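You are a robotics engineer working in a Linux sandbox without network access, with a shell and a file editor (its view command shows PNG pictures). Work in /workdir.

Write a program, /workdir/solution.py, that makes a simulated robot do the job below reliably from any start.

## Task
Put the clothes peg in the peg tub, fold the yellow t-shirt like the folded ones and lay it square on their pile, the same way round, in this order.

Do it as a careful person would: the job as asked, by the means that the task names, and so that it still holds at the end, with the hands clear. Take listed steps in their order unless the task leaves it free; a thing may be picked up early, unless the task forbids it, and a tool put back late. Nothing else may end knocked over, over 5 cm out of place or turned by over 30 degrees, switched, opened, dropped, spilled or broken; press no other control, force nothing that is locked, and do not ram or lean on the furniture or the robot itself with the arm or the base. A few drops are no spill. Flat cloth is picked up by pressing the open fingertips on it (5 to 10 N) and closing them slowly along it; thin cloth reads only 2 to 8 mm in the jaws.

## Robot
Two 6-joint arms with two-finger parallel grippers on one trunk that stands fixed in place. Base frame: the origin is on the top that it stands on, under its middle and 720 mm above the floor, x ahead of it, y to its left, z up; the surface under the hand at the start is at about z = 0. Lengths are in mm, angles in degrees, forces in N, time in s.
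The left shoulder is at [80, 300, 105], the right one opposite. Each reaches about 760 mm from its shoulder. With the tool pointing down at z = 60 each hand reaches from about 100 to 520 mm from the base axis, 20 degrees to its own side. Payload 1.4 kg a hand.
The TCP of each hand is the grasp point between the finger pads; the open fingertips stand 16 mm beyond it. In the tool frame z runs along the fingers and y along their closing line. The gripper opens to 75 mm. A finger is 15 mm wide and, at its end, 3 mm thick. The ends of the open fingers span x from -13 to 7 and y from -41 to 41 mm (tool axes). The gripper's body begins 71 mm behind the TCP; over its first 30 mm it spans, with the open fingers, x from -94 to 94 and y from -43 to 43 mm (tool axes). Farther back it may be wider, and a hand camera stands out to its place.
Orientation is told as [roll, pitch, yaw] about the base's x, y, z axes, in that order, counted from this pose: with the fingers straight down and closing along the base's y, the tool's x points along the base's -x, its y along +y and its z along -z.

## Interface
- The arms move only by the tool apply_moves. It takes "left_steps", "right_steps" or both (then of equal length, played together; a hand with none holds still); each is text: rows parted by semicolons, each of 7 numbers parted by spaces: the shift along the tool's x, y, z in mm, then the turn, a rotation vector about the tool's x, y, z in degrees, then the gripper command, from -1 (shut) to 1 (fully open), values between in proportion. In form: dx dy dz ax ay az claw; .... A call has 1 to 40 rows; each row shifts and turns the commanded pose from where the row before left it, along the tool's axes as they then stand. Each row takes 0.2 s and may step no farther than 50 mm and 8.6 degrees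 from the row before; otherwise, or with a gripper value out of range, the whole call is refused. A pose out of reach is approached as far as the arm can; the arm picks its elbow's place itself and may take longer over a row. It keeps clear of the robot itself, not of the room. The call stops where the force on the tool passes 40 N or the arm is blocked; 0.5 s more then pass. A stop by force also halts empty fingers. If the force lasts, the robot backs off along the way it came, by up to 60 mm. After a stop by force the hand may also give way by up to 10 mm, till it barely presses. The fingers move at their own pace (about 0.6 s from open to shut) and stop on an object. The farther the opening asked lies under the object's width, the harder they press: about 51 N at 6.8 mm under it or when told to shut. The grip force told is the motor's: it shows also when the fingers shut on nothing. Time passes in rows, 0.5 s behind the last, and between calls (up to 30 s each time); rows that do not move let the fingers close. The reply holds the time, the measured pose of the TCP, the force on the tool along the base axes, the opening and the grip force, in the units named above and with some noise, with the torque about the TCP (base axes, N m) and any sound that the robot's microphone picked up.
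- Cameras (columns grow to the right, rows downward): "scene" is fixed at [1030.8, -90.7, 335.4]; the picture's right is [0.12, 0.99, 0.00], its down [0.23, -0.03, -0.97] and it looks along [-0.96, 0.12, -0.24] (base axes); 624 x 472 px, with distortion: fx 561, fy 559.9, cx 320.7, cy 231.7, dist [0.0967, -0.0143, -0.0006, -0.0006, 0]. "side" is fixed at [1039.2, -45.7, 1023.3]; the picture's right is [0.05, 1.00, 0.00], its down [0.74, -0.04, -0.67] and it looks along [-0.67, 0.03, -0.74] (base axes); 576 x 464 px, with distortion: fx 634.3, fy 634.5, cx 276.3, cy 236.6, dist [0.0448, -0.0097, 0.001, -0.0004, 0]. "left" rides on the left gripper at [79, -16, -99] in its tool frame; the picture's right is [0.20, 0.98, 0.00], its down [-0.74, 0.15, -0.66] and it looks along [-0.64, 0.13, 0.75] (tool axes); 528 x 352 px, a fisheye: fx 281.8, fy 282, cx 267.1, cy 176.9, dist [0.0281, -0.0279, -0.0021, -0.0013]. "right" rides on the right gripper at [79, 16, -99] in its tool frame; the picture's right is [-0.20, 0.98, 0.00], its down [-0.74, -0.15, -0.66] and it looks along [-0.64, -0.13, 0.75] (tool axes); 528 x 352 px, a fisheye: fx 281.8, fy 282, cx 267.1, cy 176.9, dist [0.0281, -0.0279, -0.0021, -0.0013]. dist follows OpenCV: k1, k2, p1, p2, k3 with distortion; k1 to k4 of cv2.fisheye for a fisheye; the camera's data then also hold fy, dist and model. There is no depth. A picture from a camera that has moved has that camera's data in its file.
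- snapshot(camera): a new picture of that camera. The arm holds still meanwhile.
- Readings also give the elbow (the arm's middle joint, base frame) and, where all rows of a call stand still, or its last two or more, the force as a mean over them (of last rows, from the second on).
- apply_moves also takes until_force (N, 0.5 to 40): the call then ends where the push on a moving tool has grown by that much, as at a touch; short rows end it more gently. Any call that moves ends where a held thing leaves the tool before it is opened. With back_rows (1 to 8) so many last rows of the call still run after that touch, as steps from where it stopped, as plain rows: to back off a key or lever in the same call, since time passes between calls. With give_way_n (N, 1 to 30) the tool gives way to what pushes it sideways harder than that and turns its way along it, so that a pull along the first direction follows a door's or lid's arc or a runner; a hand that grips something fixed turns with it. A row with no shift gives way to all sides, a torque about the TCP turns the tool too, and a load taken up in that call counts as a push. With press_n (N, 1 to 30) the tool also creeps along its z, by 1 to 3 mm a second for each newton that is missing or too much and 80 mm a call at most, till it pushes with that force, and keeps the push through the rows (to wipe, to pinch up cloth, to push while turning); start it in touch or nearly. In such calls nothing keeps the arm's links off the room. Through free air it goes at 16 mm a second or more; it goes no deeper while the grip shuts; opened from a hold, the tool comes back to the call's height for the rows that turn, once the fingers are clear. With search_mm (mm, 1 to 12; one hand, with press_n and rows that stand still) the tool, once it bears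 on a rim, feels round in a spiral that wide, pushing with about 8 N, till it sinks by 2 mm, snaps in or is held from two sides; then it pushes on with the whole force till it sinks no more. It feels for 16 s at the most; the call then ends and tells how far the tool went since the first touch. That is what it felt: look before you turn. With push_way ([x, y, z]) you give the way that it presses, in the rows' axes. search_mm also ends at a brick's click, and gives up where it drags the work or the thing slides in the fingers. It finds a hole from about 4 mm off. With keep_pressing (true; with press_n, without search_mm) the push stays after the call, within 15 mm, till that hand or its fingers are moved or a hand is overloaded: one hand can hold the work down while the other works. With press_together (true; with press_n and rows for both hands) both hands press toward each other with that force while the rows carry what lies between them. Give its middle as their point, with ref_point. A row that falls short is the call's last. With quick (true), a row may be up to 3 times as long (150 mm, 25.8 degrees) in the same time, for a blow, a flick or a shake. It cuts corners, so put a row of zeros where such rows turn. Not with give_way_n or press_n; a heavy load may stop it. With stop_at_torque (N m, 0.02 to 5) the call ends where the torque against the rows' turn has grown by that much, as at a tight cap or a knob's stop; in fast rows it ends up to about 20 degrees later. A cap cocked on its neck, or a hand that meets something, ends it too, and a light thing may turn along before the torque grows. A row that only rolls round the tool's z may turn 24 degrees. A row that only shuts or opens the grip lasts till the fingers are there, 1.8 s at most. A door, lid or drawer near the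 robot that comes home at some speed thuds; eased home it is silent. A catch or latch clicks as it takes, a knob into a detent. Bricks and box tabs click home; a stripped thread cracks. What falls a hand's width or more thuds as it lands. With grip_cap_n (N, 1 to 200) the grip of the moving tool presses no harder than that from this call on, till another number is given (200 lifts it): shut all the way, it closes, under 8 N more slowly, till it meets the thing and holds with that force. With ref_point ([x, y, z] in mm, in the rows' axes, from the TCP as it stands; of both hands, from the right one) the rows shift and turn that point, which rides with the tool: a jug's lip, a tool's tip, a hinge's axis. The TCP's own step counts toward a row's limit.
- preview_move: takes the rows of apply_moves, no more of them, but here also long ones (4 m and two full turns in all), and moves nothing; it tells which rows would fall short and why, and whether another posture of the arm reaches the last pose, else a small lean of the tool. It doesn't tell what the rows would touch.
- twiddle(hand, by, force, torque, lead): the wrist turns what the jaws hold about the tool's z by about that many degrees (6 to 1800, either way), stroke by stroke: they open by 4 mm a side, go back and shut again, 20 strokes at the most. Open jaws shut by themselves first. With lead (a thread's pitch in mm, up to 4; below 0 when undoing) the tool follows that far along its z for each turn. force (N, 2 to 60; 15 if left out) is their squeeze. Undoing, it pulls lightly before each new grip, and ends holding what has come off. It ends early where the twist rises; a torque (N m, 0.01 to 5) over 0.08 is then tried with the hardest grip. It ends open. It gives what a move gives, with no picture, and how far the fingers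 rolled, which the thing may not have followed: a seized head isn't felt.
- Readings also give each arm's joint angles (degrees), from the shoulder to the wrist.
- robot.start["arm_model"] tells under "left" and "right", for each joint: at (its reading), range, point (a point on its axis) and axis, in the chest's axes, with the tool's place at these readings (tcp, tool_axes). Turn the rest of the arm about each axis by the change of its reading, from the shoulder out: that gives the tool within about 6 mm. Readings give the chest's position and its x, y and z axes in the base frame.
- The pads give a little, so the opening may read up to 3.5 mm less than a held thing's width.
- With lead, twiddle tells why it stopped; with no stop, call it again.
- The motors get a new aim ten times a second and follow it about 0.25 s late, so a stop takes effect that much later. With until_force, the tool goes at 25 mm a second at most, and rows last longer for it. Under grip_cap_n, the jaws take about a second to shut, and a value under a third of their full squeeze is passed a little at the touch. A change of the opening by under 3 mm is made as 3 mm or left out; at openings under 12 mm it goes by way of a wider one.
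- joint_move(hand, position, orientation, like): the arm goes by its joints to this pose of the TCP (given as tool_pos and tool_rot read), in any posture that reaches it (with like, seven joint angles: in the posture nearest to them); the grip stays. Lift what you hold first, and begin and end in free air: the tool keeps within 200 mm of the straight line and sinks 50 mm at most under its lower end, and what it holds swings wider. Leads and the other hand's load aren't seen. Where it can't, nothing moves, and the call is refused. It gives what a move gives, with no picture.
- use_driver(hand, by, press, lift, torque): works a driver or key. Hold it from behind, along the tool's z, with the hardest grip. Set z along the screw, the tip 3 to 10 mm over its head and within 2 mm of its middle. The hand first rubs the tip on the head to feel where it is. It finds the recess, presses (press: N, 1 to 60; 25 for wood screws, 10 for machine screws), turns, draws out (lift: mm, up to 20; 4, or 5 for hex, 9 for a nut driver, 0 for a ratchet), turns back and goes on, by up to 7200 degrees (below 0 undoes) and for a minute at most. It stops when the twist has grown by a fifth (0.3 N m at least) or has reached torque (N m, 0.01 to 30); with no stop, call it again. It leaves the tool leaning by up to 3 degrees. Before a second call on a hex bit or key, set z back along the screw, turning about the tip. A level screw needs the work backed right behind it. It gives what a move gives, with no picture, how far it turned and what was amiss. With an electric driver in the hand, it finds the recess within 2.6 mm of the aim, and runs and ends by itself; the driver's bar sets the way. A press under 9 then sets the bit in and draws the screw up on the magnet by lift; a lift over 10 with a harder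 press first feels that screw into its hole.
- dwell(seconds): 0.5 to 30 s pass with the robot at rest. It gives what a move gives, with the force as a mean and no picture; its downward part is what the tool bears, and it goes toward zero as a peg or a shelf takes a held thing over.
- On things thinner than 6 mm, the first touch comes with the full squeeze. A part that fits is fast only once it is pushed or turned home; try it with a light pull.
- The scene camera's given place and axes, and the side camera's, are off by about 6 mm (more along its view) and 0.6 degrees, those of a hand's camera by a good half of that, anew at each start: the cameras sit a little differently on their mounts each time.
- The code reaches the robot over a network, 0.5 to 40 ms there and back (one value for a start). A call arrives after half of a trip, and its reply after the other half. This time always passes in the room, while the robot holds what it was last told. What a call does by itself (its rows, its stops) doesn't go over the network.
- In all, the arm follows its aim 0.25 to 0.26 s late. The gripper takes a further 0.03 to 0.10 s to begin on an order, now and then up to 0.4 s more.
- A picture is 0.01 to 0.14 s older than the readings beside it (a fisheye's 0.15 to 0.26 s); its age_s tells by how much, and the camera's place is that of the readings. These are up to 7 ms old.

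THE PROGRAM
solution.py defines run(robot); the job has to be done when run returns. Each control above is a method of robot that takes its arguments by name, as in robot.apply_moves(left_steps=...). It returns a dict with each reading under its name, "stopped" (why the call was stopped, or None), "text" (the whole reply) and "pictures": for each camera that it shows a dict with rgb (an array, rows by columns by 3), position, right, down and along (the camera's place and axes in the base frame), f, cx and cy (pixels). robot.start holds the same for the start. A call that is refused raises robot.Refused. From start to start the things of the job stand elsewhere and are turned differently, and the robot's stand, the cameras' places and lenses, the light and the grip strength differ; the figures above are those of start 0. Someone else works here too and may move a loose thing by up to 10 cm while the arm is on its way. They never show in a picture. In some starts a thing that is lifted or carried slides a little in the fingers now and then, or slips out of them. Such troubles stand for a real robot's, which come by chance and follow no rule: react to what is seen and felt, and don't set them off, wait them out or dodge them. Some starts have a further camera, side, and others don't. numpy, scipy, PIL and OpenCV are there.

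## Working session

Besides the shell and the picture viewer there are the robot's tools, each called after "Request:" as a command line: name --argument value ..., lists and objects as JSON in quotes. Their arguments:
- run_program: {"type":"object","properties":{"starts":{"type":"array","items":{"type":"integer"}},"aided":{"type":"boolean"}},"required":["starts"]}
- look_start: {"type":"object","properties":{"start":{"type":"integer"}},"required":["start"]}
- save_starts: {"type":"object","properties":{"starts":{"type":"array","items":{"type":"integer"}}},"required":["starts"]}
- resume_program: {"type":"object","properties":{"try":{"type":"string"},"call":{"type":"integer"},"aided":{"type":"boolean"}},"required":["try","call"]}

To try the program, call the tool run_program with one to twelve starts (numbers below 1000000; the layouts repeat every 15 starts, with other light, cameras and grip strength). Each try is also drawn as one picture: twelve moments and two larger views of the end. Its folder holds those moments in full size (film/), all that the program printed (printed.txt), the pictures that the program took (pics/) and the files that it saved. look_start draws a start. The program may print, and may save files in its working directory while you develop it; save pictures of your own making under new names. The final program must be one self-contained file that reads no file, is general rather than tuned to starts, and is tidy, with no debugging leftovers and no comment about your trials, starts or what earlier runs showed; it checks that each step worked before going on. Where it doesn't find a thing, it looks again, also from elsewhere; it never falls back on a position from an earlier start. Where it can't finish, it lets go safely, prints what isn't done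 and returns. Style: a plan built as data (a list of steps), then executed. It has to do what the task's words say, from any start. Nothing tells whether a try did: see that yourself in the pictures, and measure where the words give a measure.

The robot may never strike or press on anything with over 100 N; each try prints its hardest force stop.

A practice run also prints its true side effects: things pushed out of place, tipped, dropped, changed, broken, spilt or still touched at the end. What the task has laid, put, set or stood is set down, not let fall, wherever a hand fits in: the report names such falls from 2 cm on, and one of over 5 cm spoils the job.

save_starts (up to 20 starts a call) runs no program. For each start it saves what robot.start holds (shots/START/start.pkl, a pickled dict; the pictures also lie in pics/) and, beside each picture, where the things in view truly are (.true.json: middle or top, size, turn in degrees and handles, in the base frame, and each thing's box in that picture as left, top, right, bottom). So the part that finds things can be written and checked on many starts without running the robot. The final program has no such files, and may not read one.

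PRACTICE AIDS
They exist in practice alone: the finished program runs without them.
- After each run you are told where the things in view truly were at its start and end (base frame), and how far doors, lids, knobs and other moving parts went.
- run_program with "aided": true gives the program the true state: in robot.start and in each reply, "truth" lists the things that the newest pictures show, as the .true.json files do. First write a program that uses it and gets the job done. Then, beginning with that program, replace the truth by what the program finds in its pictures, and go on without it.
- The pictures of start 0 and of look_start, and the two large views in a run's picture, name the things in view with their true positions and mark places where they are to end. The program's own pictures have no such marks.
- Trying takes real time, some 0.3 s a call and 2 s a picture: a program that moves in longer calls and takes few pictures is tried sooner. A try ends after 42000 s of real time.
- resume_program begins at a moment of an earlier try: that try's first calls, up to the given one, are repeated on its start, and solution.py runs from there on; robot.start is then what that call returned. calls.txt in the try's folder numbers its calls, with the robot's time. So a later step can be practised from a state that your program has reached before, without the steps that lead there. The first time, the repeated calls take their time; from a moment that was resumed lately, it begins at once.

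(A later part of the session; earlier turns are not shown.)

Request:
run_program --starts '[45,51,52,55]' --aided true

```text
start 45: the program ran to its end; ended at 56 s after 62 calls; force stops 0; side effects: none; picture: runs/036_start45/film.png
truly, at the start (base frame, mm): clothes peg middle [438.0, -93.0, 9.0], turned 17.0 degrees; tub top [285.0, -222.0, 4.0], turned 76.0 degrees; yellow t-shirt middle [300.0, 235.0, 26.0], its own corners (two of the hem, then the upper outer ends) [[351.0, 266.0, 6.0], [332.0, 216.0, 2.0], [285.0, 267.0, 1.0], [324.0, 91.0, 7.0]], the middle of its top edge [266.0, 191.0, 2.0], 21% lying open; peg tub middle [285.0, -222.0, 25.0], turned 76.0 degrees; price sign middle [363.0, -535.0, 48.0], turned 90.0 degrees; coin plate middle [415.0, -535.0, 38.0], turned 90.0 degrees; parts block middle [383.0, -535.0, 24.0], turned 90.0 degrees; centre rod middle [310.0, -535.0, 70.0], turned 90.0 degrees; chute plate middle [475.0, -535.0, 35.0], turned 90.0 degrees; dosing wheel middle [213.0, -535.0, 21.0], turned 90.0 degrees; folded yellow t-shirt middle [216.0, 572.0, 31.0], turned 102.0 degrees; folded yellow t-shirt middle [222.0, 584.0, 52.0], turned 101.0 degrees; folded yellow t-shirt middle [220.0, 579.0, 10.0], turned 99.0 degrees; coin box middle [392.0, -661.0, 51.0], turned 105.0 degrees; domed lid middle [248.0, -665.0, 24.0], turned 90.0 degrees
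truly, at the end (base frame, mm): clothes peg middle [438.0, -93.0, 9.0], turned 17.0 degrees; tub top [285.0, -222.0, 4.0], turned 76.0 degrees; yellow t-shirt middle [300.0, 235.0, 26.0], its own corners (two of the hem, then the upper outer ends) [[351.0, 266.0, 6.0], [332.0, 216.0, 2.0], [285.0, 267.0, 1.0], [324.0, 91.0, 7.0]], the middle of its top edge [266.0, 191.0, 2.0], 21% lying open; peg tub middle [285.0, -222.0, 25.0], turned 76.0 degrees; price sign middle [363.0, -535.0, 48.0], turned 90.0 degrees; chute plate middle [475.0, -535.0, 35.0], turned 90.0 degrees; parts block middle [383.0, -535.0, 24.0], turned 90.0 degrees; centre rod middle [310.0, -535.0, 70.0], turned 90.0 degrees

start 51: the program ran to its end; ended at 40 s after 44 calls; force stops 0; side effects: none; picture: runs/036_start51/film.png
truly, at the start (base frame, mm): clothes peg middle [397.0, -127.0, 9.0], turned 177.0 degrees; yellow t-shirt middle [302.0, 233.0, 26.0], its own corners (two of the hem, then the upper outer ends) [[361.0, 239.0, 6.0], [322.0, 202.0, 2.0], [302.0, 268.0, 1.0], [260.0, 93.0, 7.0]], the middle of its top edge [252.0, 208.0, 2.0], 20% lying open; price sign middle [363.0, -535.0, 48.0], turned 90.0 degrees; coin plate middle [415.0, -535.0, 38.0], turned 90.0 degrees; folded yellow t-shirt middle [315.0, 529.0, 52.0], turned 81.0 degrees; folded yellow t-shirt middle [311.0, 531.0, 31.0], turned 82.0 degrees; parts block middle [383.0, -535.0, 24.0], turned 90.0 degrees; centre rod middle [310.0, -535.0, 70.0], turned 90.0 degrees; chute plate middle [475.0, -535.0, 35.0], turned 90.0 degrees; folded yellow t-shirt middle [317.0, 538.0, 10.0], turned 80.0 degrees; dosing wheel middle [213.0, -535.0, 21.0], turned 90.0 degrees; peg tub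 middle [140.0, -86.0, 25.0], turned 65.0 degrees; coin box middle [392.0, -661.0, 51.0], turned 105.0 degrees; domed lid middle [248.0, -665.0, 24.0], turned 90.0 degrees
truly, at the end (base frame, mm): clothes peg middle [397.0, -127.0, 9.0], turned 177.0 degrees; tub top [140.0, -86.0, 4.0], turned 65.0 degrees; yellow t-shirt middle [302.0, 233.0, 26.0], its own corners (two of the hem, then the upper outer ends) [[361.0, 239.0, 6.0], [322.0, 202.0, 2.0], [302.0, 268.0, 1.0], [260.0, 93.0, 7.0]], the middle of its top edge [252.0, 208.0, 2.0], 20% lying open; peg tub middle [140.0, -86.0, 25.0], turned 65.0 degrees; price sign middle [363.0, -535.0, 48.0], turned 90.0 degrees; coin plate middle [415.0, -535.0, 38.0], turned 90.0 degrees; centre rod middle [310.0, -535.0, 70.0], turned 90.0 degrees; parts block middle [383.0, -535.0, 24.0], turned 90.0 degrees; chute plate middle [475.0, -535.0, 35.0], turned 90.0 degrees; dosing wheel middle [213.0, -535.0, 21.0], turned 90.0 degrees; folded yellow t-shirt middle [315.0, 529.0, 52.0], turned 81.0 degrees; folded yellow t-shirt middle [311.0, 531.0, 31.0], turned 82.0 degrees
truly, parts that move: window handle turns from 0 (shut) to 90 (open) degrees: 0 at the start, 0 to 0 on the way, 0 at the end

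start 52: the program ran to its end; ended at 49 s after 52 calls; force stops 0; side effects: st peg is still touched; picture: runs/036_start52/film.png
truly, at the start (base frame, mm): clothes peg middle [348.0, -465.0, 9.0], turned -73.0 degrees; tub top [266.0, -316.0, 4.0], turned 75.0 degrees; yellow t-shirt middle [206.0, -28.0, 26.0], its own corners (two of the hem, then the upper outer ends) [[264.0, -13.0, 6.0], [231.0, -56.0, 2.0], [201.0, 6.0, 1.0], [188.0, -173.0, 7.0]], the middle of its top edge [161.0, -61.0, 2.0], 20% lying open; folded yellow t-shirt middle [285.0, 341.0, 52.0], turned 65.0 degrees; folded yellow t-shirt middle [280.0, 337.0, 31.0], turned 66.0 degrees; folded yellow t-shirt middle [287.0, 339.0, 10.0], turned 64.0 degrees; centre rod middle [260.0, -785.0, 70.0], turned 90.0 degrees; dosing wheel middle [163.0, -785.0, 21.0], turned 90.0 degrees; price sign middle [313.0, -785.0, 48.0], turned 90.0 degrees; parts block middle [333.0, -785.0, 24.0], turned 90.0 degrees; coin plate middle [365.0, -785.0, 38.0], turned 90.0 degrees; chute plate middle [425.0, -785.0, 35.0], turned 90.0 degrees; domed lid middle [198.0, -915.0, 24.0], turned 90.0 degrees; peg tub middle [266.0, -316.0, 25.0], turned 75.0 degrees; coin box middle [342.0, -911.0, 51.0], turned 105.0 degrees
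truly, at the end (base frame, mm): clothes peg middle [299.0, -34.0, 305.0], turned -75.0 degrees; tub top [266.0, -316.0, 4.0], turned 75.0 degrees; yellow t-shirt middle [206.0, -28.0, 26.0], its own corners (two of the hem, then the upper outer ends) [[264.0, -13.0, 6.0], [231.0, -56.0, 2.0], [201.0, 6.0, 1.0], [188.0, -173.0, 7.0]], the middle of its top edge [161.0, -61.0, 2.0], 20% lying open; folded yellow t-shirt middle [285.0, 341.0, 52.0], turned 65.0 degrees; folded yellow t-shirt middle [280.0, 337.0, 31.0], turned 66.0 degrees; folded yellow t-shirt middle [287.0, 339.0, 10.0], turned 64.0 degrees; peg tub middle [266.0, -316.0, 25.0], turned 75.0 degrees
truly, parts that move: window handle turns from 0 (shut) to 90 (open) degrees: 0 at the start, 0 to 0 on the way, 0 at the end

start 55: the program ran to its end; ended at 17 s after 25 calls; force stops 0; side effects: none; picture: runs/036_start55/film.png
truly, at the start (base frame, mm): clothes peg middle [374.0, -14.0, 9.0], turned 114.0 degrees; tub top [228.0, -201.0, 4.0], turned 34.0 degrees; yellow t-shirt middle [216.0, 217.0, 26.0], its own corners (two of the hem, then the upper outer ends) [[264.0, 251.0, 6.0], [249.0, 200.0, 2.0], [199.0, 247.0, 1.0], [250.0, 75.0, 7.0]], the middle of its top edge [185.0, 170.0, 2.0], 20% lying open; peg tub middle [228.0, -201.0, 25.0], turned 34.0 degrees; chute plate middle [375.0, -535.0, 35.0], turned 90.0 degrees; coin plate middle [315.0, -535.0, 38.0], turned 90.0 degrees; parts block middle [283.0, -535.0, 24.0], turned 90.0 degrees; price sign middle [263.0, -535.0, 48.0], turned 90.0 degrees; centre rod middle [210.0, -535.0, 70.0], turned 90.0 degrees; dosing wheel middle [113.0, -535.0, 21.0], turned 90.0 degrees; coin box middle [292.0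, -661.0, 51.0], turned 105.0 degrees; folded yellow t-shirt middle [173.0, 626.0, 31.0], turned 88.0 degrees; folded yellow t-shirt middle [177.0, 630.0, 52.0], turned 87.0 degrees; folded yellow t-shirt middle [179.0, 634.0, 10.0], turned 86.0 degrees
truly, at the end (base frame, mm): clothes peg middle [374.0, -14.0, 9.0], turned 114.0 degrees; tub top [228.0, -201.0, 4.0], turned 34.0 degrees; yellow t-shirt middle [216.0, 217.0, 26.0], its own corners (two of the hem, then the upper outer ends) [[264.0, 251.0, 6.0], [249.0, 200.0, 2.0], [199.0, 247.0, 1.0], [250.0, 75.0, 7.0]], the middle of its top edge [185.0, 170.0, 2.0], 20% lying open; peg tub middle [228.0, -201.0, 25.0], turned 34.0 degrees; price sign middle [263.0, -535.0, 48.0], turned 90.0 degrees
```

```bash
cd /workdir; for d in runs/036*; do echo $d; grep -v look_round $d/log.txt | sed 's/ T .*//' | cut -c1-170 | tail -n +1 | awk 'NR<=60' | if [ $d = runs/036_start45 ]; then cat; else grep -A12 -E "FAILED" ; grep ^table $d/log.txt; fi; done
```

```text
runs/036_start45
== find_the_pile
[26 38s 26+9.1] view  |l [234,514,274] h177 t27 lv-22 F[1,-3,-4] op75.0
[28 39s 27+0.9] view  |l [197,564,267] h193 t28 lv-10 F[2,0,2] op75.0
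[30 41s 28+1.9] find_the_pile  |l [343,193,334] h97 t62 lv-35 F[-2,-2,-3] op75.0
== report
table [[544,-360],[534,826]] pile [225,581] 9 [224,202] 59.0 middle 0.0 truth [('[222,584,52]', 11.0)]
== put_peg_in_tub
[31 43s 30+2.0] view  |r [273,-248,141] h-100 t25 lv5 F[2,-1,2] op75.0
[33 45s 33+2.1] view  |r [426,-114,141] h-94 t26 lv6 F[-2,0,-1] op75.0
[35 46s 34+1.4] view  |r [284,-216,318] h-119 t42 lv23 F[-2,1,0] op75.0
[37 48s 35+1.4] view  |r [431,-114,138] h-94 t25 lv4 F[1,0,-1] op75.0
[39 49s 37+1.5] view  |r [267,-410,317] h-167 t43 lv22 F[2,2,0] op75.0
[41 51s 38+1.6] view  |r [433,-134,138] h-82 t25 lv5 F[3,-1,0] op75.0
[43 52s 40+1.4] view  |r [294,-20,319] h-81 t36 lv20 F[-1,-1,-2] op75.0
[45 54s 41+1.4] view  |r [436,-111,140] h-94 t25 lv6 F[-3,0,0] op75.0
[47 55s 44+2.4] put_peg_in_tub  |r [411,-95,64]e[-2,1,-1] h62 t0 lv0 F[9,5,2] op60.0
[49 57s 45+1.6] view  |r [402,-55,137] h152 t24 lv2 F[2,1,-1] op60.0
[51 59s 48+3.2] view  |r [279,-222,317] h-119 t41 lv23 F[1,0,0] op60.0
[53 61s 50+1.4] view  |r [429,-115,137] h-94 t25 lv5 F[-6,0,-4] op60.0
[55 62s 52+1.8] view  |r [266,-410,315] h-167 t42 lv21 F[2,4,-4] op60.0
[57 64s 53+1.6] view  |r [425,-127,132] h-82 t25 lv5 F[1,-1,-1] op60.0
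[59 65s 55+1.4] view  |r [294,-22,321] h-81 t36 lv20 F[-4,-2,-6] op60.0
[61 66s 56+1.4] view  |r [426,-112,141] h-94 t25 lv6 F[1,0,1] op60.0
FAILED Traceback (most recent call last):
  File "solution.py", line 1272, in play
    say('==',f.__name__); f(job); save_state(job,f.__name__)
                          ~^^^^^
  File "solution.py", line 1062, in put_peg_in_tub
    peg = spot(job, hand, find_peg, peg or before, "clothes peg")
  File "solution.py", line 1036, in spot
    raise Trouble(f"the {what} isn't to be seen")
<run_path>.Trouble: the clothes peg isn't to be seen

runs/036_start51
FAILED Traceback (most recent call last):
  File "solution.py", line 1272, in play
    say('==',f.__name__); f(job); save_state(job,f.__name__)
                          ~^^^^^
  File "solution.py", line 1052, in put_peg_in_tub
    peg = spot(job, hand, find_peg, find_peg(job.pictures, job.table), "clothes peg")
  File "solution.py", line 1036, in spot
    raise Trouble(f"the {what} isn't to be seen")
<run_path>.Trouble: the clothes peg isn't to be seen

table [[542,-368],[542,824]] pile [319,524] -10 [223,206] 59.0 middle 0.0 truth [('[315,529,52]', -9.0)]
runs/036_start52
FAILED Traceback (most recent call last):
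  File "solution.py", line 1272, in play
    say('==',f.__name__); f(job); save_state(job,f.__name__)
                          ~^^^^^
  File "solution.py", line 1069, in put_peg_in_tub
    tub = spot(job, hand, find_tub, tub, "peg tub")
  File "solution.py", line 1036, in spot
    raise Trouble(f"the {what} isn't to be seen")
<run_path>.Trouble: the peg tub isn't to be seen

table [[493,-607],[482,584]] pile [282,334] -27 [224,210] 60.0 middle -39.59996984479227 truth [('[285,341,52]', -25.0)]
runs/036_start55
FAILED Traceback (most recent call last):
  File "solution.py", line 1272, in play
    say('==',f.__name__); f(job); save_state(job,f.__name__)
                          ~^^^^^
  File "solution.py", line 1017, in find_the_pile
    raise Trouble("the pile of folded t-shirts isn't to be seen")
<run_path>.Trouble: the pile of folded t-shirts isn't to be seen
```

```bash
cd /workdir; ls; ls dev dev/src dev/old; wc -l dev/src/*.py dev/*.py; cat dev/src/a_geo.py
```

```text
dev
pics
runs
shots
solution.py
start0
view
dev:
cal.pkl
cam.py
chk1.py
dbg.py
harness.py
kin.py
looks.py
mk.py
mont.py
off.py
old
pv.py
show.py
src
t_cal.py
t_cal2.py
t_cal3.py
t_find.py
t_fit.py
t_ik.py
t_pose.py
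x1.py

dev/old:
ba1.py
ba2.py
e1.py
e10.py
e11.py
e12.py
e13.py
e2.py
e3.py
e4.py
e5.py
e6.py
e7.py
e8.py
e9.py
fit1.py
fit2.py
lib0.py
lib1.py
lib2.py
lib3.py
lib4.py
poses.py
poses2.py
src1

dev/src:
a_geo.py
b_hands.py
c_calib.py
d_vision.py
e_shirt.py
f_job.py
g_spread.py
  296 dev/src/a_geo.py
  209 dev/src/b_hands.py
  125 dev/src/c_calib.py
  167 dev/src/d_vision.py
   96 dev/src/e_shirt.py
  231 dev/src/f_job.py
   84 dev/src/g_spread.py
   21 dev/cam.py
   27 dev/chk1.py
   38 dev/dbg.py
   29 dev/harness.py
   42 dev/kin.py
   27 dev/looks.py
   12 dev/mk.py
   12 dev/mont.py
   21 dev/off.py
   14 dev/pv.py
   22 dev/show.py
   20 dev/t_cal.py
   25 dev/t_cal2.py
   14 dev/t_cal3.py
    9 dev/t_find.py
   13 dev/t_fit.py
   15 dev/t_ik.py
   19 dev/t_pose.py
   15 dev/x1.py
 1603 total
"""Put the clothes peg in its tub, then fold the yellow t-shirt and lay it on the pile."""
import re
from dataclasses import dataclass, replace

import cv2
import numpy as np
from scipy import ndimage, optimize
from scipy.spatial import cKDTree
from scipy.spatial.transform import Rotation

HANDS = ("left", "right")
DOWN = np.diag([-1.0, 1.0, -1.0])  # tool axes with the fingers down, closing along y
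TIP = np.array([-3.0, 0.0, 16.0])  # middle of the fingertips in the tool frame
OPEN = 75.0
BEHIND = -70.0  # the elbows stay ahead of this
MARGIN = 3.0  # degrees that the joints keep from their limits


class Trouble(Exception):
    """A step did not work."""


# ---------------------------------------------------------------- geometry

def unit(degrees):
    return np.array([np.cos(np.radians(degrees)), np.sin(np.radians(degrees))])


def bearing(v):
    return float(np.degrees(np.arctan2(v[1], v[0])))


def wrap(degrees, period=360.0):
    return (degrees + period / 2) % period - period / 2


def norm(v):
    return float(np.linalg.norm(v))


def turn(axis, degrees):
    return Rotation.from_rotvec(np.radians(degrees) * np.asarray(axis, float)).as_matrix()


def turn_z(degrees):
    return turn([0, 0, 1], degrees)


def rotation_vector(matrix):
    return Rotation.from_matrix(matrix).as_rotvec()


def cross_matrix(v):
    return np.cross(np.eye(3), np.asarray(v)[..., None, :])


def at_height(xy, z):
    return np.array([xy[0], xy[1], z], float)


def tool_axes(heading, tilt=0.0, lean=0.0, roll=0.0):
    """Jaws that close across `heading`, their fingers swung toward it by `tilt` and to its left by `lean`."""
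    angles = np.stack(np.broadcast_arrays(heading, -np.asarray(tilt), lean), -1)
    return Rotation.from_euler("ZYX", angles, degrees=True).as_matrix() @ DOWN @ turn_z(roll)


def dip(tool, opening):
    """How far the lowest corner of the fingertips lies under their middle."""
    return 7 * abs(tool[2, 0]) + (opening / 2 + 2) * abs(tool[2, 1])


def swung(tool, toward, degrees):
    """The tool with its fingers swung toward a bearing."""
    return turn(at_height(unit(toward - 90), 0), degrees) @ tool


@dataclass
class Box:
    """A rectangle on a level; its first size runs along its heading."""
    middle: np.ndarray
    heading: float
    size: np.ndarray
    top: float = 0.0

    @property
    def axes(self):
        return np.array([unit(self.heading), unit(self.heading + 90)])

    def point(self, along, across):
        return self.middle + np.stack(np.broadcast_arrays(along, across), -1) @ self.axes

    def local(self, xy):
        return (np.asarray(xy)[..., :2] - self.middle) @ self.axes.T

    def corners(self, grow=0.0):
        return self.point(*(np.array([[-1, -1], [1, -1], [1, 1], [-1, 1]]) * (self.size / 2 + grow)).T)

    def outside(self, xy):
        """How far points lie outside; below zero they are inside."""
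        return (np.abs(self.local(xy)) - self.size / 2).max(-1)

    def facing(self, heading, period=90):
        """The same rectangle, with the heading nearest to the given one."""
        turned = heading + wrap(self.heading - heading, period)
        swapped = round((turned - self.heading) / 90) % 2
        return replace(self, heading=turned, size=self.size[::-1] if swapped else self.size)

    @classmethod
    def round(cls, points, top=0.0):
        """The smallest rectangle round some points, headed along its longer side."""
        middle, size, heading = cv2.minAreaRect(np.float32(points))
        box = cls(np.array(middle), heading, np.array(size), top)
        return box.facing(heading + 90 * (size[1] > size[0]))


class Picture:
    """A picture with its camera's place, axes and lens."""

    def __init__(self, data):
        self.rgb = np.asarray(data["rgb"])
        self.position = np.array(data["position"], float)
        self.axes = np.array([data["right"], data["down"], data["along"]], float)
        self.focal = np.array([data["f"], data.get("fy", data["f"])])
        self.centre = np.array([data["cx"], data["cy"]])
        self.dist = np.r_[data.get("dist", []), np.zeros(5)][:4]

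    def correct(self, error):
        self.position = self.position + error[:3]
        self.axes = self.axes @ Rotation.from_rotvec(error[3:]).as_matrix().T

    def stretch(self, angle):
        return 1 + np.polyval(np.r_[self.dist[::-1], 0], angle * angle)

    def project(self, points):
        d = (np.asarray(points, float) - self.position) @ self.axes.T
        radius = np.hypot(d[..., 0], d[..., 1]) + 1e-9
        angle = np.arctan2(radius, d[..., 2])
        pixels = d[..., :2] * (angle * self.stretch(angle) / radius)[..., None] * self.focal + self.centre
        pixels[angle > 1.08] = -100
        return pixels

    def rays(self, pixels):
        xy = (np.asarray(pixels, float) - self.centre) / self.focal
        radius = angle = np.linalg.norm(xy, axis=-1) + 1e-9
        for _ in range(8):
            angle = radius / self.stretch(angle)
        local = np.concatenate([xy * (np.sin(angle) / radius)[..., None], np.cos(angle)[..., None]], -1)
        return local @ self.axes

    def on_level(self, pixels, z):
        rays = self.rays(pixels)
        return (self.position + rays * ((z - self.position[2]) / rays[..., 2:]))[..., :2]


# ---------------------------------------------------------------- the arms

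class Arm:
    """Kinematics of one arm, and the error between its readings and its true pose."""

    # Spread of the errors: joint zeros, joint sag, base shift and lean, camera mount.
    SPREAD = np.r_[0.01, 0.012, 0.015, 0.04, 0.04, 0.04, 0.0015, 0.001, 0.005, 0.008,
                   4.0, 2.5, 4.0, 0.007, 0.015, 4.0, 4.0, 4.0, 0.004, 0.004, 0.004]
    STIFFNESS = 1000 * np.array([100, 100, 100, 28, 15, 15])  # N mm per radian
    USUAL = np.r_[0, 0.005, 0, 0.012, 0, 0, 0.002, 0.0004, 0.009, 0.02, 0, 0, 0, 0, -0.012, np.zeros(6)]

    def __init__(self, model, chest):
        used = [i for i, axis in enumerate(model["axis"]) if norm(axis) > 0.5]
        self.used = used
        self.at = np.array(model["at"])[used]
        self.range = np.array(model["range"])[used]
        self.points = np.array(model["point"])[used] + chest
        self.axes = np.array([np.array(model["axis"][i]) / norm(model["axis"][i]) for i in used])
        self.tcp = np.array(model["tcp"]) + chest
        self.tool = Rotation.from_matrix(np.array(model["tool_axes"]).T).as_matrix()
        self.base = self.points[0, :2]
        self.sign = np.sign(self.axes[0, 2])
        shoulder, elbow, wrist, swivel, roll = self.points[1:]
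        centre = roll + self.axes[5] * ((swivel - roll) @ self.axes[5])
        self.shoulder = np.array([norm(shoulder[:2] - self.base), shoulder[2]])
        self.links = norm(elbow - shoulder), norm(wrist - elbow), norm(centre - wrist)
        self.crook = np.degrees(np.arccos((wrist - elbow)[2] / self.links[1])) - self.at[1] - self.at[2]
        self.hand = self.tool.T @ (self.tcp - centre)
        self.roll_sign = np.sign(self.axes[5] @ self.tool[:, 2])
        self.errors = self.USUAL.copy()
        # The maker's setting cancels the errors' shift, though not their turn, in the middle of the working space.
        self.cancelled = np.zeros((6, len(self.SPREAD)))
        middle = at_height(self.base + [300, 0], 60)
        usual = self.error_basis(self.inverse(middle, DOWN)[0], middle, False)
        self.cancelled[[0, 2]] = usual[[0, 2]]
        self.cancelled[:, 10:13] = 0

    def azimuth(self, xy):
        return bearing(np.asarray(xy)[:2] - self.base)

    def radius(self, xy):
        return norm(np.asarray(xy)[:2] - self.base)

    def forward(self, joints):
        """TCP, tool axes, joint points and joint axes at these readings."""
        rotation, shift, points, axes = np.eye(3), np.zeros(3), [], []
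        for point, axis, angle in zip(self.points, self.axes, np.asarray(joints) - self.at):
            points.append(rotation @ point + shift)
            axes.append(rotation @ axis)
            step = turn(axis, angle)
            shift = rotation @ (point - step @ point) + shift
            rotation = rotation @ step
        return rotation @ self.tcp + shift, rotation @ self.tool, np.array(points), np.array(axes)

    def inverse(self, tcp, tool):
        """Joint readings for poses, and by how many degrees they keep in range and the elbow off the wall behind."""
        centre = tcp - tool @ self.hand - at_height(self.base, 0)
        azimuth = np.arctan2(centre[..., 1], centre[..., 0])
        cos, sin = np.cos(azimuth)[..., None], np.sin(azimuth)[..., None]
        out, left, up = tool[..., 0, :] * cos + tool[..., 1, :] * sin, tool[..., 1, :] * cos - tool[..., 0, :] * sin, tool[..., 2, :]
        pitch = np.arctan2(out[..., 2], up[..., 2]) % (2 * np.pi)
        level = out * np.cos(pitch)[..., None] - up * np.sin(pitch)[..., None]
        roll = np.arctan2(-level[..., 1], level[..., 0])
        upper, fore, wrist = self.links
        reach = np.hypot(centre[..., 0], centre[..., 1]) - wrist * np.sin(pitch) - self.shoulder[0]
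        rise = centre[..., 2] - wrist * np.cos(pitch) - self.shoulder[1]
        cosine = (reach ** 2 + rise ** 2 - upper ** 2 - fore ** 2) / (2 * upper * fore)
        bend = np.arccos(np.clip(cosine, -1, 1))
        lift = np.arctan2(reach, rise) - np.arctan2(fore * np.sin(bend), upper + fore * np.cos(bend))
        elbow = self.base[0] + (self.shoulder[0] + upper * np.sin(lift)) * np.cos(azimuth)
        joints = np.stack([self.sign * azimuth, lift, bend, pitch - lift - bend,
                           -self.sign * np.arcsin(np.clip(left[..., 2], -1, 1)), self.sign * roll], -1)
        joints = np.degrees(joints) + [0, 0, -self.crook, self.crook, 90, 0]
        margin = np.minimum(joints - self.range[:, 0], self.range[:, 1] - joints).min(-1)
        return joints, np.min([margin, 200 * (0.995 - cosine), (elbow - BEHIND) / 4, 115 - np.degrees(abs(azimuth))], 0)

    def yielding(self, joints, point, force):
        """How far the soft joints let a point on the tool shift and turn under a force."""
        _, _, points, axes = self.forward(joints)
        shifts = np.cross(axes, point - points)
        angles = shifts @ force / self.STIFFNESS
        return np.r_[angles @ shifts, angles @ axes]

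    def error_basis(self, joints, point, camera):
        """How each error shifts and turns a point that rides on the tool."""
        tcp, tool, points, axes = self.forward(joints)
        by_joint = np.vstack([np.cross(axes, point - points).T, axes.T])
        parts = [(points[1] + points[2]) / 2, (points[2] + points[3]) / 2, *points[3:], tcp - 90 * tool[:, 2]]
        weights = np.array([10, 7, 3.5, 3.5, 3.5, 6]) / 1000
        torques = [sum(w * np.cross(part - points[j], [0, 0, -1]) @ axes[j]
                       for w, part, link in zip(weights, parts, (1, 2, 2, 3, 4, 5)) if link >= j)
                   for j in range(1, 5)]
        by_base = np.block([[np.eye(3), -cross_matrix(point - at_height(self.base, 0))], [np.zeros((3, 3)), np.eye(3)]])
        by_mount = np.kron(np.eye(2), tool) * camera
        by_sag = by_joint[:, 1:5] * (np.array(torques) - [5, 5, 0.5, 0])
        return np.hstack([by_joint, by_sag, by_base[:, :5], by_mount]) - self.cancelled

    def error(self, joints, point, camera=False):
        return self.error_basis(joints, point, camera) @ self.errors

    def true_pose(self, tcp, tool):
        error = self.error(self.inverse(tcp, tool)[0], tcp)
        return tcp + error[:3], Rotation.from_rotvec(error[3:]).as_matrix() @ tool

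    def read_pose(self, tcp, tool):
        """What the readings show when the tool truly has this pose."""
        pose = tcp, tool
        for _ in range(2):
            error = self.error(self.inverse(*pose)[0], pose[0])
            pose = tcp - error[:3], Rotation.from_rotvec(-error[3:]).as_matrix() @ tool
        return pose

    def within_reach(self, tcp, tool):
        """The pose, rolled, leaned and if need be shifted outward or inward no more than the joints ask for."""
        roll = self.inverse(tcp, tool)[0][5]
        tool = tool @ turn_z(self.roll_sign * (np.clip(roll, *(self.range[5] + [MARGIN + 1, -MARGIN - 1])) - roll))
        if self.inverse(tcp, tool)[1] > MARGIN:
            return tcp, tool
        outward = at_height(unit(self.azimuth(tcp)), 0)
        leans = np.r_[-60:120:2.0]
        tools = Rotation.from_rotvec(np.radians(leans)[:, None] * np.cross(outward, [0, 0, 1])).as_matrix() @ tool
        for shifts in np.zeros(1), np.r_[-150:250:5.0]:
            places = tcp + shifts[:, None, None] * outward
            margins = self.inverse(places, np.broadcast_to(tools, (len(shifts), *tools.shape)))[1]
            cost = np.abs(leans) + 5 * np.abs(shifts)[:, None] + 1000 * np.maximum(MARGIN - margins, 0)
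            if margins.max() > MARGIN:
                break
        shift, lean = np.unravel_index(cost.argmin(), cost.shape)
        return places[shift, 0], tools[lean]

    def blend(self, start, end, share):
        """A pose part of the way along a straight line, turned as the wrist can follow."""
        def split(tcp, tool):
            local = turn_z(-self.azimuth(tcp)) @ tool
            axis = np.cross([0, 0, -1], local[:, 2])
            swing = axis * np.arctan2(norm(axis), -local[2, 2]) / (norm(axis) + 1e-12)
            rest = Rotation.from_rotvec(-swing).as_matrix() @ local @ DOWN
            return np.r_[swing, bearing(rest[:, 0])]
        tcp = start[0] + (end[0] - start[0]) * share
        mix = split(*start) * (1 - share) + split(*end) * share
        tool = turn_z(self.azimuth(tcp)) @ Rotation.from_rotvec(mix[:3]).as_matrix() @ turn_z(mix[3]) @ DOWN
        return self.within_reach(tcp, tool)
```

```bash
cd /workdir; cat dev/src/b_hands.py dev/src/c_calib.py
```

```text
@dataclass
class Way:
    """A waypoint: where the fingertips and the tool's axes truly are to be, or else joint readings."""
    tip: object = None
    tool: object = None
    opening: float = None
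    joints: object = None
    press: float = 0.0  # N, downward
    rows: int = 1


def way(xy, z, heading, tilt=0.0, lean=0.0, roll=0.0, **more):
    return Way(at_height(xy, z), tool_axes(heading, tilt, lean, roll), **more)


def split_rows(rows, parts):
    """The same motion, with each row cut into so many equal parts."""
    return np.array([np.r_[Rotation.from_rotvec(-row[3:] * k / n, degrees=True).apply(row[:3]), row[3:]] / n
                     for row, n in zip(rows, parts) for k in range(n)])


class Hands:
    """Moves both hands through waypoints and takes pictures with their cameras."""

    def __init__(self, robot):
        self.robot = robot
        self.reading = dict(robot.start)
        chest = np.array(robot.start["chest position"])
        self.arms = {h: Arm(robot.start["arm_model"][h], chest) for h in HANDS}
        self.command = {h: self.read(h) for h in HANDS}
        self.settled = {h: 1 for h in HANDS}
        self.mounts = {h: self.mount(h, Picture(robot.start["pictures"][h])) for h in HANDS}
        self.lag = {h: np.zeros(6) for h in HANDS}
        self.aperture = {h: OPEN for h in HANDS}

    def read(self, hand):
        angles = Rotation.from_euler("xyz", self.reading[hand + "_tool_rot"], degrees=True)
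        return np.array(self.reading[hand + "_tool_pos"], float), angles.as_matrix() @ DOWN

    def mount(self, hand, picture):
        """The camera's place and axes in the tool frame."""
        tcp, tool = self.read(hand)
        return (picture.position - tcp) @ tool, picture.axes @ tool

    def joints(self, hand):
        return np.array(self.reading[hand + "_joint angles"])[self.arms[hand].used]

    def pose(self, hand):
        return self.arms[hand].true_pose(*self.read(hand))

    def tip(self, hand):
        tcp, tool = self.pose(hand)
        return tcp + tool @ TIP

    def heading(self, hand):
        """The heading of the closing line, counted from the arm's azimuth so as not to wrap."""
        tcp, tool = self.pose(hand)
        azimuth = self.arms[hand].azimuth(tcp)
        return azimuth + wrap(bearing(tool[:, 1]) - 90 - azimuth)

    def opening(self, hand):
        return self.reading[hand + "_opening"]

    def shifted(self, hand, shift, **more):
        """A waypoint beside the hand's present place."""
        return Way(self.tip(hand) + shift, self.pose(hand)[1], **more)

    def aloft(self, hand, xy, z, heading, **more):
        """A waypoint with the fingers swung outward as far as suits the height."""
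        swing = np.interp(z, [40, 220, 400, 480, 600], [0, 28, 62, 80, 95])
        return Way(at_height(xy, z), swung(tool_axes(heading), self.arms[hand].azimuth(xy), swing), **more)

    def target(self, hand, way, fine):
        """The pose to command for a waypoint."""
        arm = self.arms[hand]
        if way.joints is not None:
            return arm.forward(way.joints)[:2]
        tip, tool = way.tip, way.tool
        tcp, leaned = arm.within_reach(tip - tool @ TIP, tool)
        tcp, tool = arm.read_pose(tcp + (tool - leaned) @ TIP, leaned)
        extra = self.lag[hand] * fine
        if way.press:
            joints = arm.inverse(tcp, tool)[0]
            give = arm.yielding(joints, tip, [0, 0, -way.press])
            extra = extra + np.r_[give[:3] + np.cross(give[3:], tcp - tip), give[3:]]
        return arm.within_reach(tcp + extra[:3], Rotation.from_rotvec(extra[3:]).as_matrix() @ tool)

    def stretch(self, hand, start, end, way, count):
        """The rows that lead from one pose to the next."""
        arm = self.arms[hand]
        first, last = arm.inverse(*start)[0], arm.inverse(*end)[0]
        poses = [arm.blend(start, end, share) if way.joints is None else arm.forward(first + (last - first) * share)
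                 for share in np.arange(1, count) / count]
        poses = [start, *poses, end]
        return np.array([np.r_[a[1].T @ (b[0] - a[0]), np.degrees(rotation_vector(a[1].T @ b[1]))]
                         for a, b in zip(poses, poses[1:])])

    def move(self, ways, speed=230.0, rest=0, fine=False, touching=False, **options):
        """Plays the waypoints of one or both hands together; tells whether they got through.

        With `fine` the hands also make up for the lag that their last free move left."""
        for _ in range(4):
            rows, marks = self.rows(ways, speed, fine, options.get("quick"))
            for hand in ways:
                rows[hand] += [[0.0] * 6 + [self.aperture[hand]]] * rest
            ended = self.play(rows, options)
            for hand in ways:
                self.take_stock(hand, ended is None, fine or touching, touching)
            if ended is None:
                return True
            done = int(np.searchsorted(marks, ended, "right"))
            if self.reading["stopped"] or done == len(marks):
                return not self.reading["stopped"]
            ways = {hand: listed[done:] for hand, listed in ways.items()}
        return False

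    def rows(self, ways, speed, fine, quick):
        """Each hand's rows for the waypoints, and the number of the row that ends each waypoint."""
        limits = (148.0, 25.5) if quick else (49.5, 8.5)
        rows, counts = {h: [] for h in ways}, []
        for together in zip(*ways.values()):
            ends, count = {}, max(way.rows for way in together)
            for hand, way in zip(ways, together):
                ends[hand] = self.command[hand]
                if way.tip is not None or way.joints is not None:
                    ends[hand] = self.target(hand, way, fine)
                count = max(count, int(np.ceil(norm(ends[hand][0] - self.command[hand][0]) / (speed * 0.2))))
            for _ in range(3):
                steps = {h: self.stretch(h, self.command[h], ends[h], way, count) for h, way in zip(ways, together)}
                excess = np.max([np.linalg.norm(s.reshape(-1, 2, 3), axis=2) / limits for s in steps.values()], (0, 2))
                if excess.max() <= 1:
                    break
                count = max(count + 1, int(np.ceil(excess.sum())))
            steps = {h: split_rows(s, np.maximum(np.int32(np.ceil(excess)), 1)) for h, s in steps.items()}
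            count = max(map(len, steps.values()))
            counts.append(count)
            for hand, way in zip(ways, together):
                before = self.aperture[hand]
                self.aperture[hand] = before if way.opening is None else way.opening
                openings = np.linspace(before, self.aperture[hand], count + 1)[1:]
                rows[hand] += np.c_[steps[hand], openings if way.rows > 1 else [openings[-1]] * count].tolist()
                self.command[hand] = ends[hand]
        return rows, np.cumsum(counts)

    def play(self, rows, options):
        """Sends the rows; gives the number of the row that ended them early, if one did."""
        for first in range(0, max(map(len, rows.values())), 40):
            steps = {hand + "_steps": "; ".join(
                " ".join(f"{v:.3f}" for v in [*row[:6], -1 if row[6] < 11 else 2 * row[6] / OPEN - 1])
                for row in listed[first:first + 40]) for hand, listed in rows.items()}
            self.reading = self.robot.apply_moves(**steps, **options)
            short = re.search(r"out of reach.*?rows? (\d+)", self.reading["text"])
            if short or self.reading["stopped"]:
                return first + (int(short[1]) if short else 0)
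        return None

    def take_stock(self, hand, through, biased, touching):
        """Keeps track of the commanded pose, which the robot doesn't tell, and of the hand's lag behind it."""
        tcp, tool = self.read(hand)
        if not through:
            self.command[hand], self.settled[hand], self.lag[hand] = (tcp, tool), 1, np.zeros(6)
            return
        command_tcp, command_tool = self.command[hand]
        lag = np.r_[command_tcp - tcp, rotation_vector(command_tool @ tool.T)]
        if not biased:
            self.settled[hand] += 1
            drift = lag / self.settled[hand]
            self.command[hand] = command_tcp - drift[:3], Rotation.from_rotvec(-drift[3:]).as_matrix() @ command_tool
            lag = lag - drift
        if not touching:
            self.lag[hand] = lag

    def vantage(self, hand, spot, height, table, offset=(0.0, 0.0)):
        """Joint readings that put the camera over a spot, with the spot clear of the fingers in its picture."""
        arm, (position, axes) = self.arms[hand], self.mounts[hand]
        eye = at_height(spot[:2] + np.asarray(offset), spot[2] + height)
        gaze = (spot - eye) / norm(spot - eye)
        tool = Rotation.align_vectors([gaze], [axes[2] - 0.3 * axes[1]])[0]
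        tools = (Rotation.from_rotvec(np.radians(np.r_[0:360:6])[:, None] * gaze) * tool).as_matrix()
        tcps = eye - tools @ position
        joints, margin = arm.inverse(tcps, tools)
        wrists = tcps - tools @ arm.hand
        to_wall = np.min([table.size[1] / 2 - table.local(points)[:, 1] for points in (tcps, wrists)], 0)
        cost = np.abs(joints - self.joints(hand)).max(1) + 50 * np.maximum(MARGIN + 5 - margin, 0) + 5 * np.maximum(150 - to_wall, 0)
        best = cost.argmin()
        return arm.inverse(*arm.within_reach(tcps[best], tools[best]))[0]

    def picture(self, hand):
        """A picture of a hand's camera, with the camera where it truly is."""
        picture = Picture(self.robot.snapshot(camera=hand)["pictures"][hand])
        picture.joints, picture.hand = self.joints(hand), hand
        picture.correct(self.arms[hand].error(picture.joints, picture.position, camera=True))
        picture.free = clear_of_fingers(picture, *self.pose(hand), self.opening(hand))
        return picture


def clear_of_fingers(picture, tcp, tool, opening):
    """The pixels that the camera's own gripper doesn't hide."""
    finger = np.array([[8, 0, 16], [-13, 0, 16], [8, 4, 16], [-13, 4, 16], [9, 22, -66], [-30, -4, -58], [-30, 22, -66]])
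    parts = [(finger + [0, opening / 2, 0]) * [1, side, 1] for side in (1, -1)]
    hidden = np.zeros(picture.rgb.shape[:2], np.uint8)
    for part in parts:
        pixels = picture.project(tcp + part @ tool.T)
        cv2.fillConvexPoly(hidden, cv2.convexHull(np.int32(pixels[pixels[:, 0] > -50])), 1)
    height, width = hidden.shape
    hidden[int(0.83 * height):, int(0.15 * width):int(0.85 * width)] = 1
    return cv2.dilate(hidden, cv2.getStructuringElement(cv2.MORPH_ELLIPSE, (17, 17))) == 0


# ---------------------------------------------------------------- self-calibration

def features(picture):
    grey = cv2.createCLAHE(3, (6, 6)).apply(cv2.cvtColor(picture.rgb, cv2.COLOR_RGB2GRAY))
    free = cv2.erode(np.uint8(picture.free), np.ones((21, 21)))
    points, looks = cv2.SIFT_create(1800, contrastThreshold=0.015, enable_precise_upscale=True).detectAndCompute(grey, free)
    pixels = np.array([point.pt for point in points])
    return pixels, np.sqrt(looks / looks.sum(1, keepdims=True)), picture.rays(pixels)


def matches(first, second, baseline):
    """Index pairs of the features that two pictures share."""
    likeness = first[1] @ second[1].T
    planes = np.cross(baseline, first[2])
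    planes /= np.linalg.norm(planes, axis=1, keepdims=True)
    likeness[np.abs(np.float32(planes) @ np.float32(second[2]).T) > 0.18] = 0
    i, j, back = np.arange(len(likeness)), likeness.argmax(1), likeness.argmax(0)
    best = likeness[i, j]
    likeness[i, j] = 0
    good = (back[j] == i) & (best > 0.85) & (1 - best < 0.64 * (1 - likeness.max(1)))
    i, j = i[good], j[good]
    if len(i) < 12:
        return []
    ahead = Rotation.align_vectors([[0, 0, 1]], [first[2][i].mean(0) + second[2][j].mean(0)])[0]
    a, b = ahead.apply(first[2][i]), ahead.apply(second[2][j])
    good = (a[:, 2] > 0.3) & (b[:, 2] > 0.3)
    if good.sum() < 12:
        return []
    a, b = a[good, :2] / a[good, 2:], b[good, :2] / b[good, 2:]
    fits = cv2.findEssentialMat(a, b, np.eye(3), cv2.RANSAC, 0.999, 0.005, 300)[1]
    if fits is None or fits.sum() < 12 or fits.mean() < 0.4:
        return []
    return list(zip(i[good][fits[:, 0] > 0], j[good][fits[:, 0] > 0]))


def sightings(pictures):
    """For each sighting of a spot seen more than once: its picture, spot, ray and whether it looks like the table."""
    found = [features(picture) for picture in pictures]
    parent = {}

    def root(key):
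        while parent.setdefault(key, key) != key:
            key = parent[key]
        return key

    for a in range(len(pictures)):
        for b in range(a):
            for i, j in matches(found[a], found[b], pictures[b].position - pictures[a].position):
                parent[root((a, i))] = root((b, j))
    spots = {}
    for key in list(parent):
        spots.setdefault(root(key), []).append(key)
    spots = [spot for spot in spots.values() if len({view for view, _ in spot}) == len(spot)]
    if len(spots) < 100:
        raise Trouble("the hand cameras see too little to check the arms")
    tops = [table_coloured(picture.rgb) for picture in pictures]
    rows = [(view, index, found[view][2][i], tops[view][tuple(np.int32(found[view][0][i][::-1]))])
            for index, spot in enumerate(spots) for view, i in spot]
    return [np.array(column) for column in zip(*rows)]


def calibrate(arms, pictures):
    """Bundle adjustment: finds the arms' errors from the pictures and puts the pictures' poses right."""
    view, spot, rays, blue = sightings(pictures)
    views, spots, size = len(pictures), spot.max() + 1, len(Arm.SPREAD)
    basis = np.zeros((views, 6, 2, size))
    for index, picture in enumerate(pictures):
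        basis[index, :, HANDS.index(picture.hand)] = arms[picture.hand].error_basis(picture.joints, picture.position, True)
    basis = basis.reshape(6 * views, -1)
    gain = basis * np.tile(Arm.SPREAD, 2) ** 2
    prior = np.linalg.inv(gain @ basis.T + np.diag(np.tile([0.6] * 3 + [0.002] * 3, views) ** 2))
    origins = np.array([picture.position for picture in pictures])
    errors = np.zeros((views, 6))
    blue = np.bincount(spot, blue) > 0.7 * np.bincount(spot)
    on_table = np.zeros(spots, bool)

    def summed(index, count, values):
        total = np.zeros((count, *values.shape[1:]))
        np.add.at(total, index, values)
        return total

    for step in range(40):
        seen = Rotation.from_rotvec(errors[view, 3:]).apply(rays)
        eyes = (origins + errors[:, :3])[view]
        if step in (0, 6, 12):
            across = np.eye(3) - seen[:, :, None] * seen[:, None]
            pull = np.einsum("nij,nj->ni", across, eyes) + 0.002 * (eyes + 900 * seen)
            points = np.linalg.solve(summed(spot, spots, across + 0.002 * np.eye(3)), summed(spot, spots, pull)[..., None])[..., 0]
        if step in (15, 20, 25, 30):
            on_table = blue & (np.abs(points[:, 2]) < (30 if step == 15 else 8)) & (np.abs(points[:, 1]) < 350)
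        depth = np.linalg.norm(points[spot] - eyes, axis=1)
        toward = (points[spot] - eyes) / depth[:, None]
        miss = toward - seen
        off = np.linalg.norm(miss, axis=1)
        weight = (off < 0.012 if step > 20 else 1) / (1 + (off / max(0.003, 0.06 * 0.8 ** step)) ** 2) / 0.002 ** 2
        by_point = (np.eye(3) - toward[:, :, None] * toward[:, None]) / depth[:, None, None]
        slopes = np.concatenate([-by_point, cross_matrix(seen), by_point], 2)
        normal = np.einsum("n,nki,nkj->nij", weight, slopes, slopes)
        push = -np.einsum("n,nki,nk->ni", weight, slopes, miss)
        point_normal, point_push = summed(spot, spots, normal[:, 6:, 6:]), summed(spot, spots, push[:, 6:])
        point_normal += np.eye(3) / (0.3 * np.bincount(spot, depth) / np.bincount(spot))[:, None, None] ** 2
        level = on_table / (1 + (points[:, 2] / 4) ** 2)
        point_normal[:, 2, 2] += level
        point_push[:, 2] -= level * points[:, 2]
        coupling = np.zeros((views, 6, spots, 3))
        coupling[view, :, spot] = normal[:, :6, 6:]
        coupling = coupling.reshape(6 * views, spots, 3)
        loose = np.linalg.inv(point_normal)
        passed = (coupling.transpose(1, 0, 2) @ loose).transpose(1, 0, 2).reshape(6 * views, -1)
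        system = prior - passed @ coupling.reshape(6 * views, -1).T
        for index, block in enumerate(summed(view, views, normal[:, :6, :6])):
            system[6 * index:6 * index + 6, 6 * index:6 * index + 6] += block
        change = np.linalg.solve(system, summed(view, views, push[:, :6]).ravel() - prior @ errors.ravel()
                                 - passed @ point_push.ravel())
        points += np.einsum("nij,nj->ni", loose, point_push - np.einsum("inj,i->nj", coupling, change))
        errors += change.reshape(views, 6)
    if np.mean(off < 0.006) < 0.5:
        raise Trouble("the hand cameras' pictures don't fit together")
    for hand, found in zip(HANDS, (gain.T @ prior @ errors.ravel()).reshape(2, size)):
        arms[hand].errors = arms[hand].errors + found
    for picture, error in zip(pictures, errors):
        picture.correct(error)
    return np.mean(off < 0.006), on_table.sum(), np.bincount(view, off < 0.006)
```

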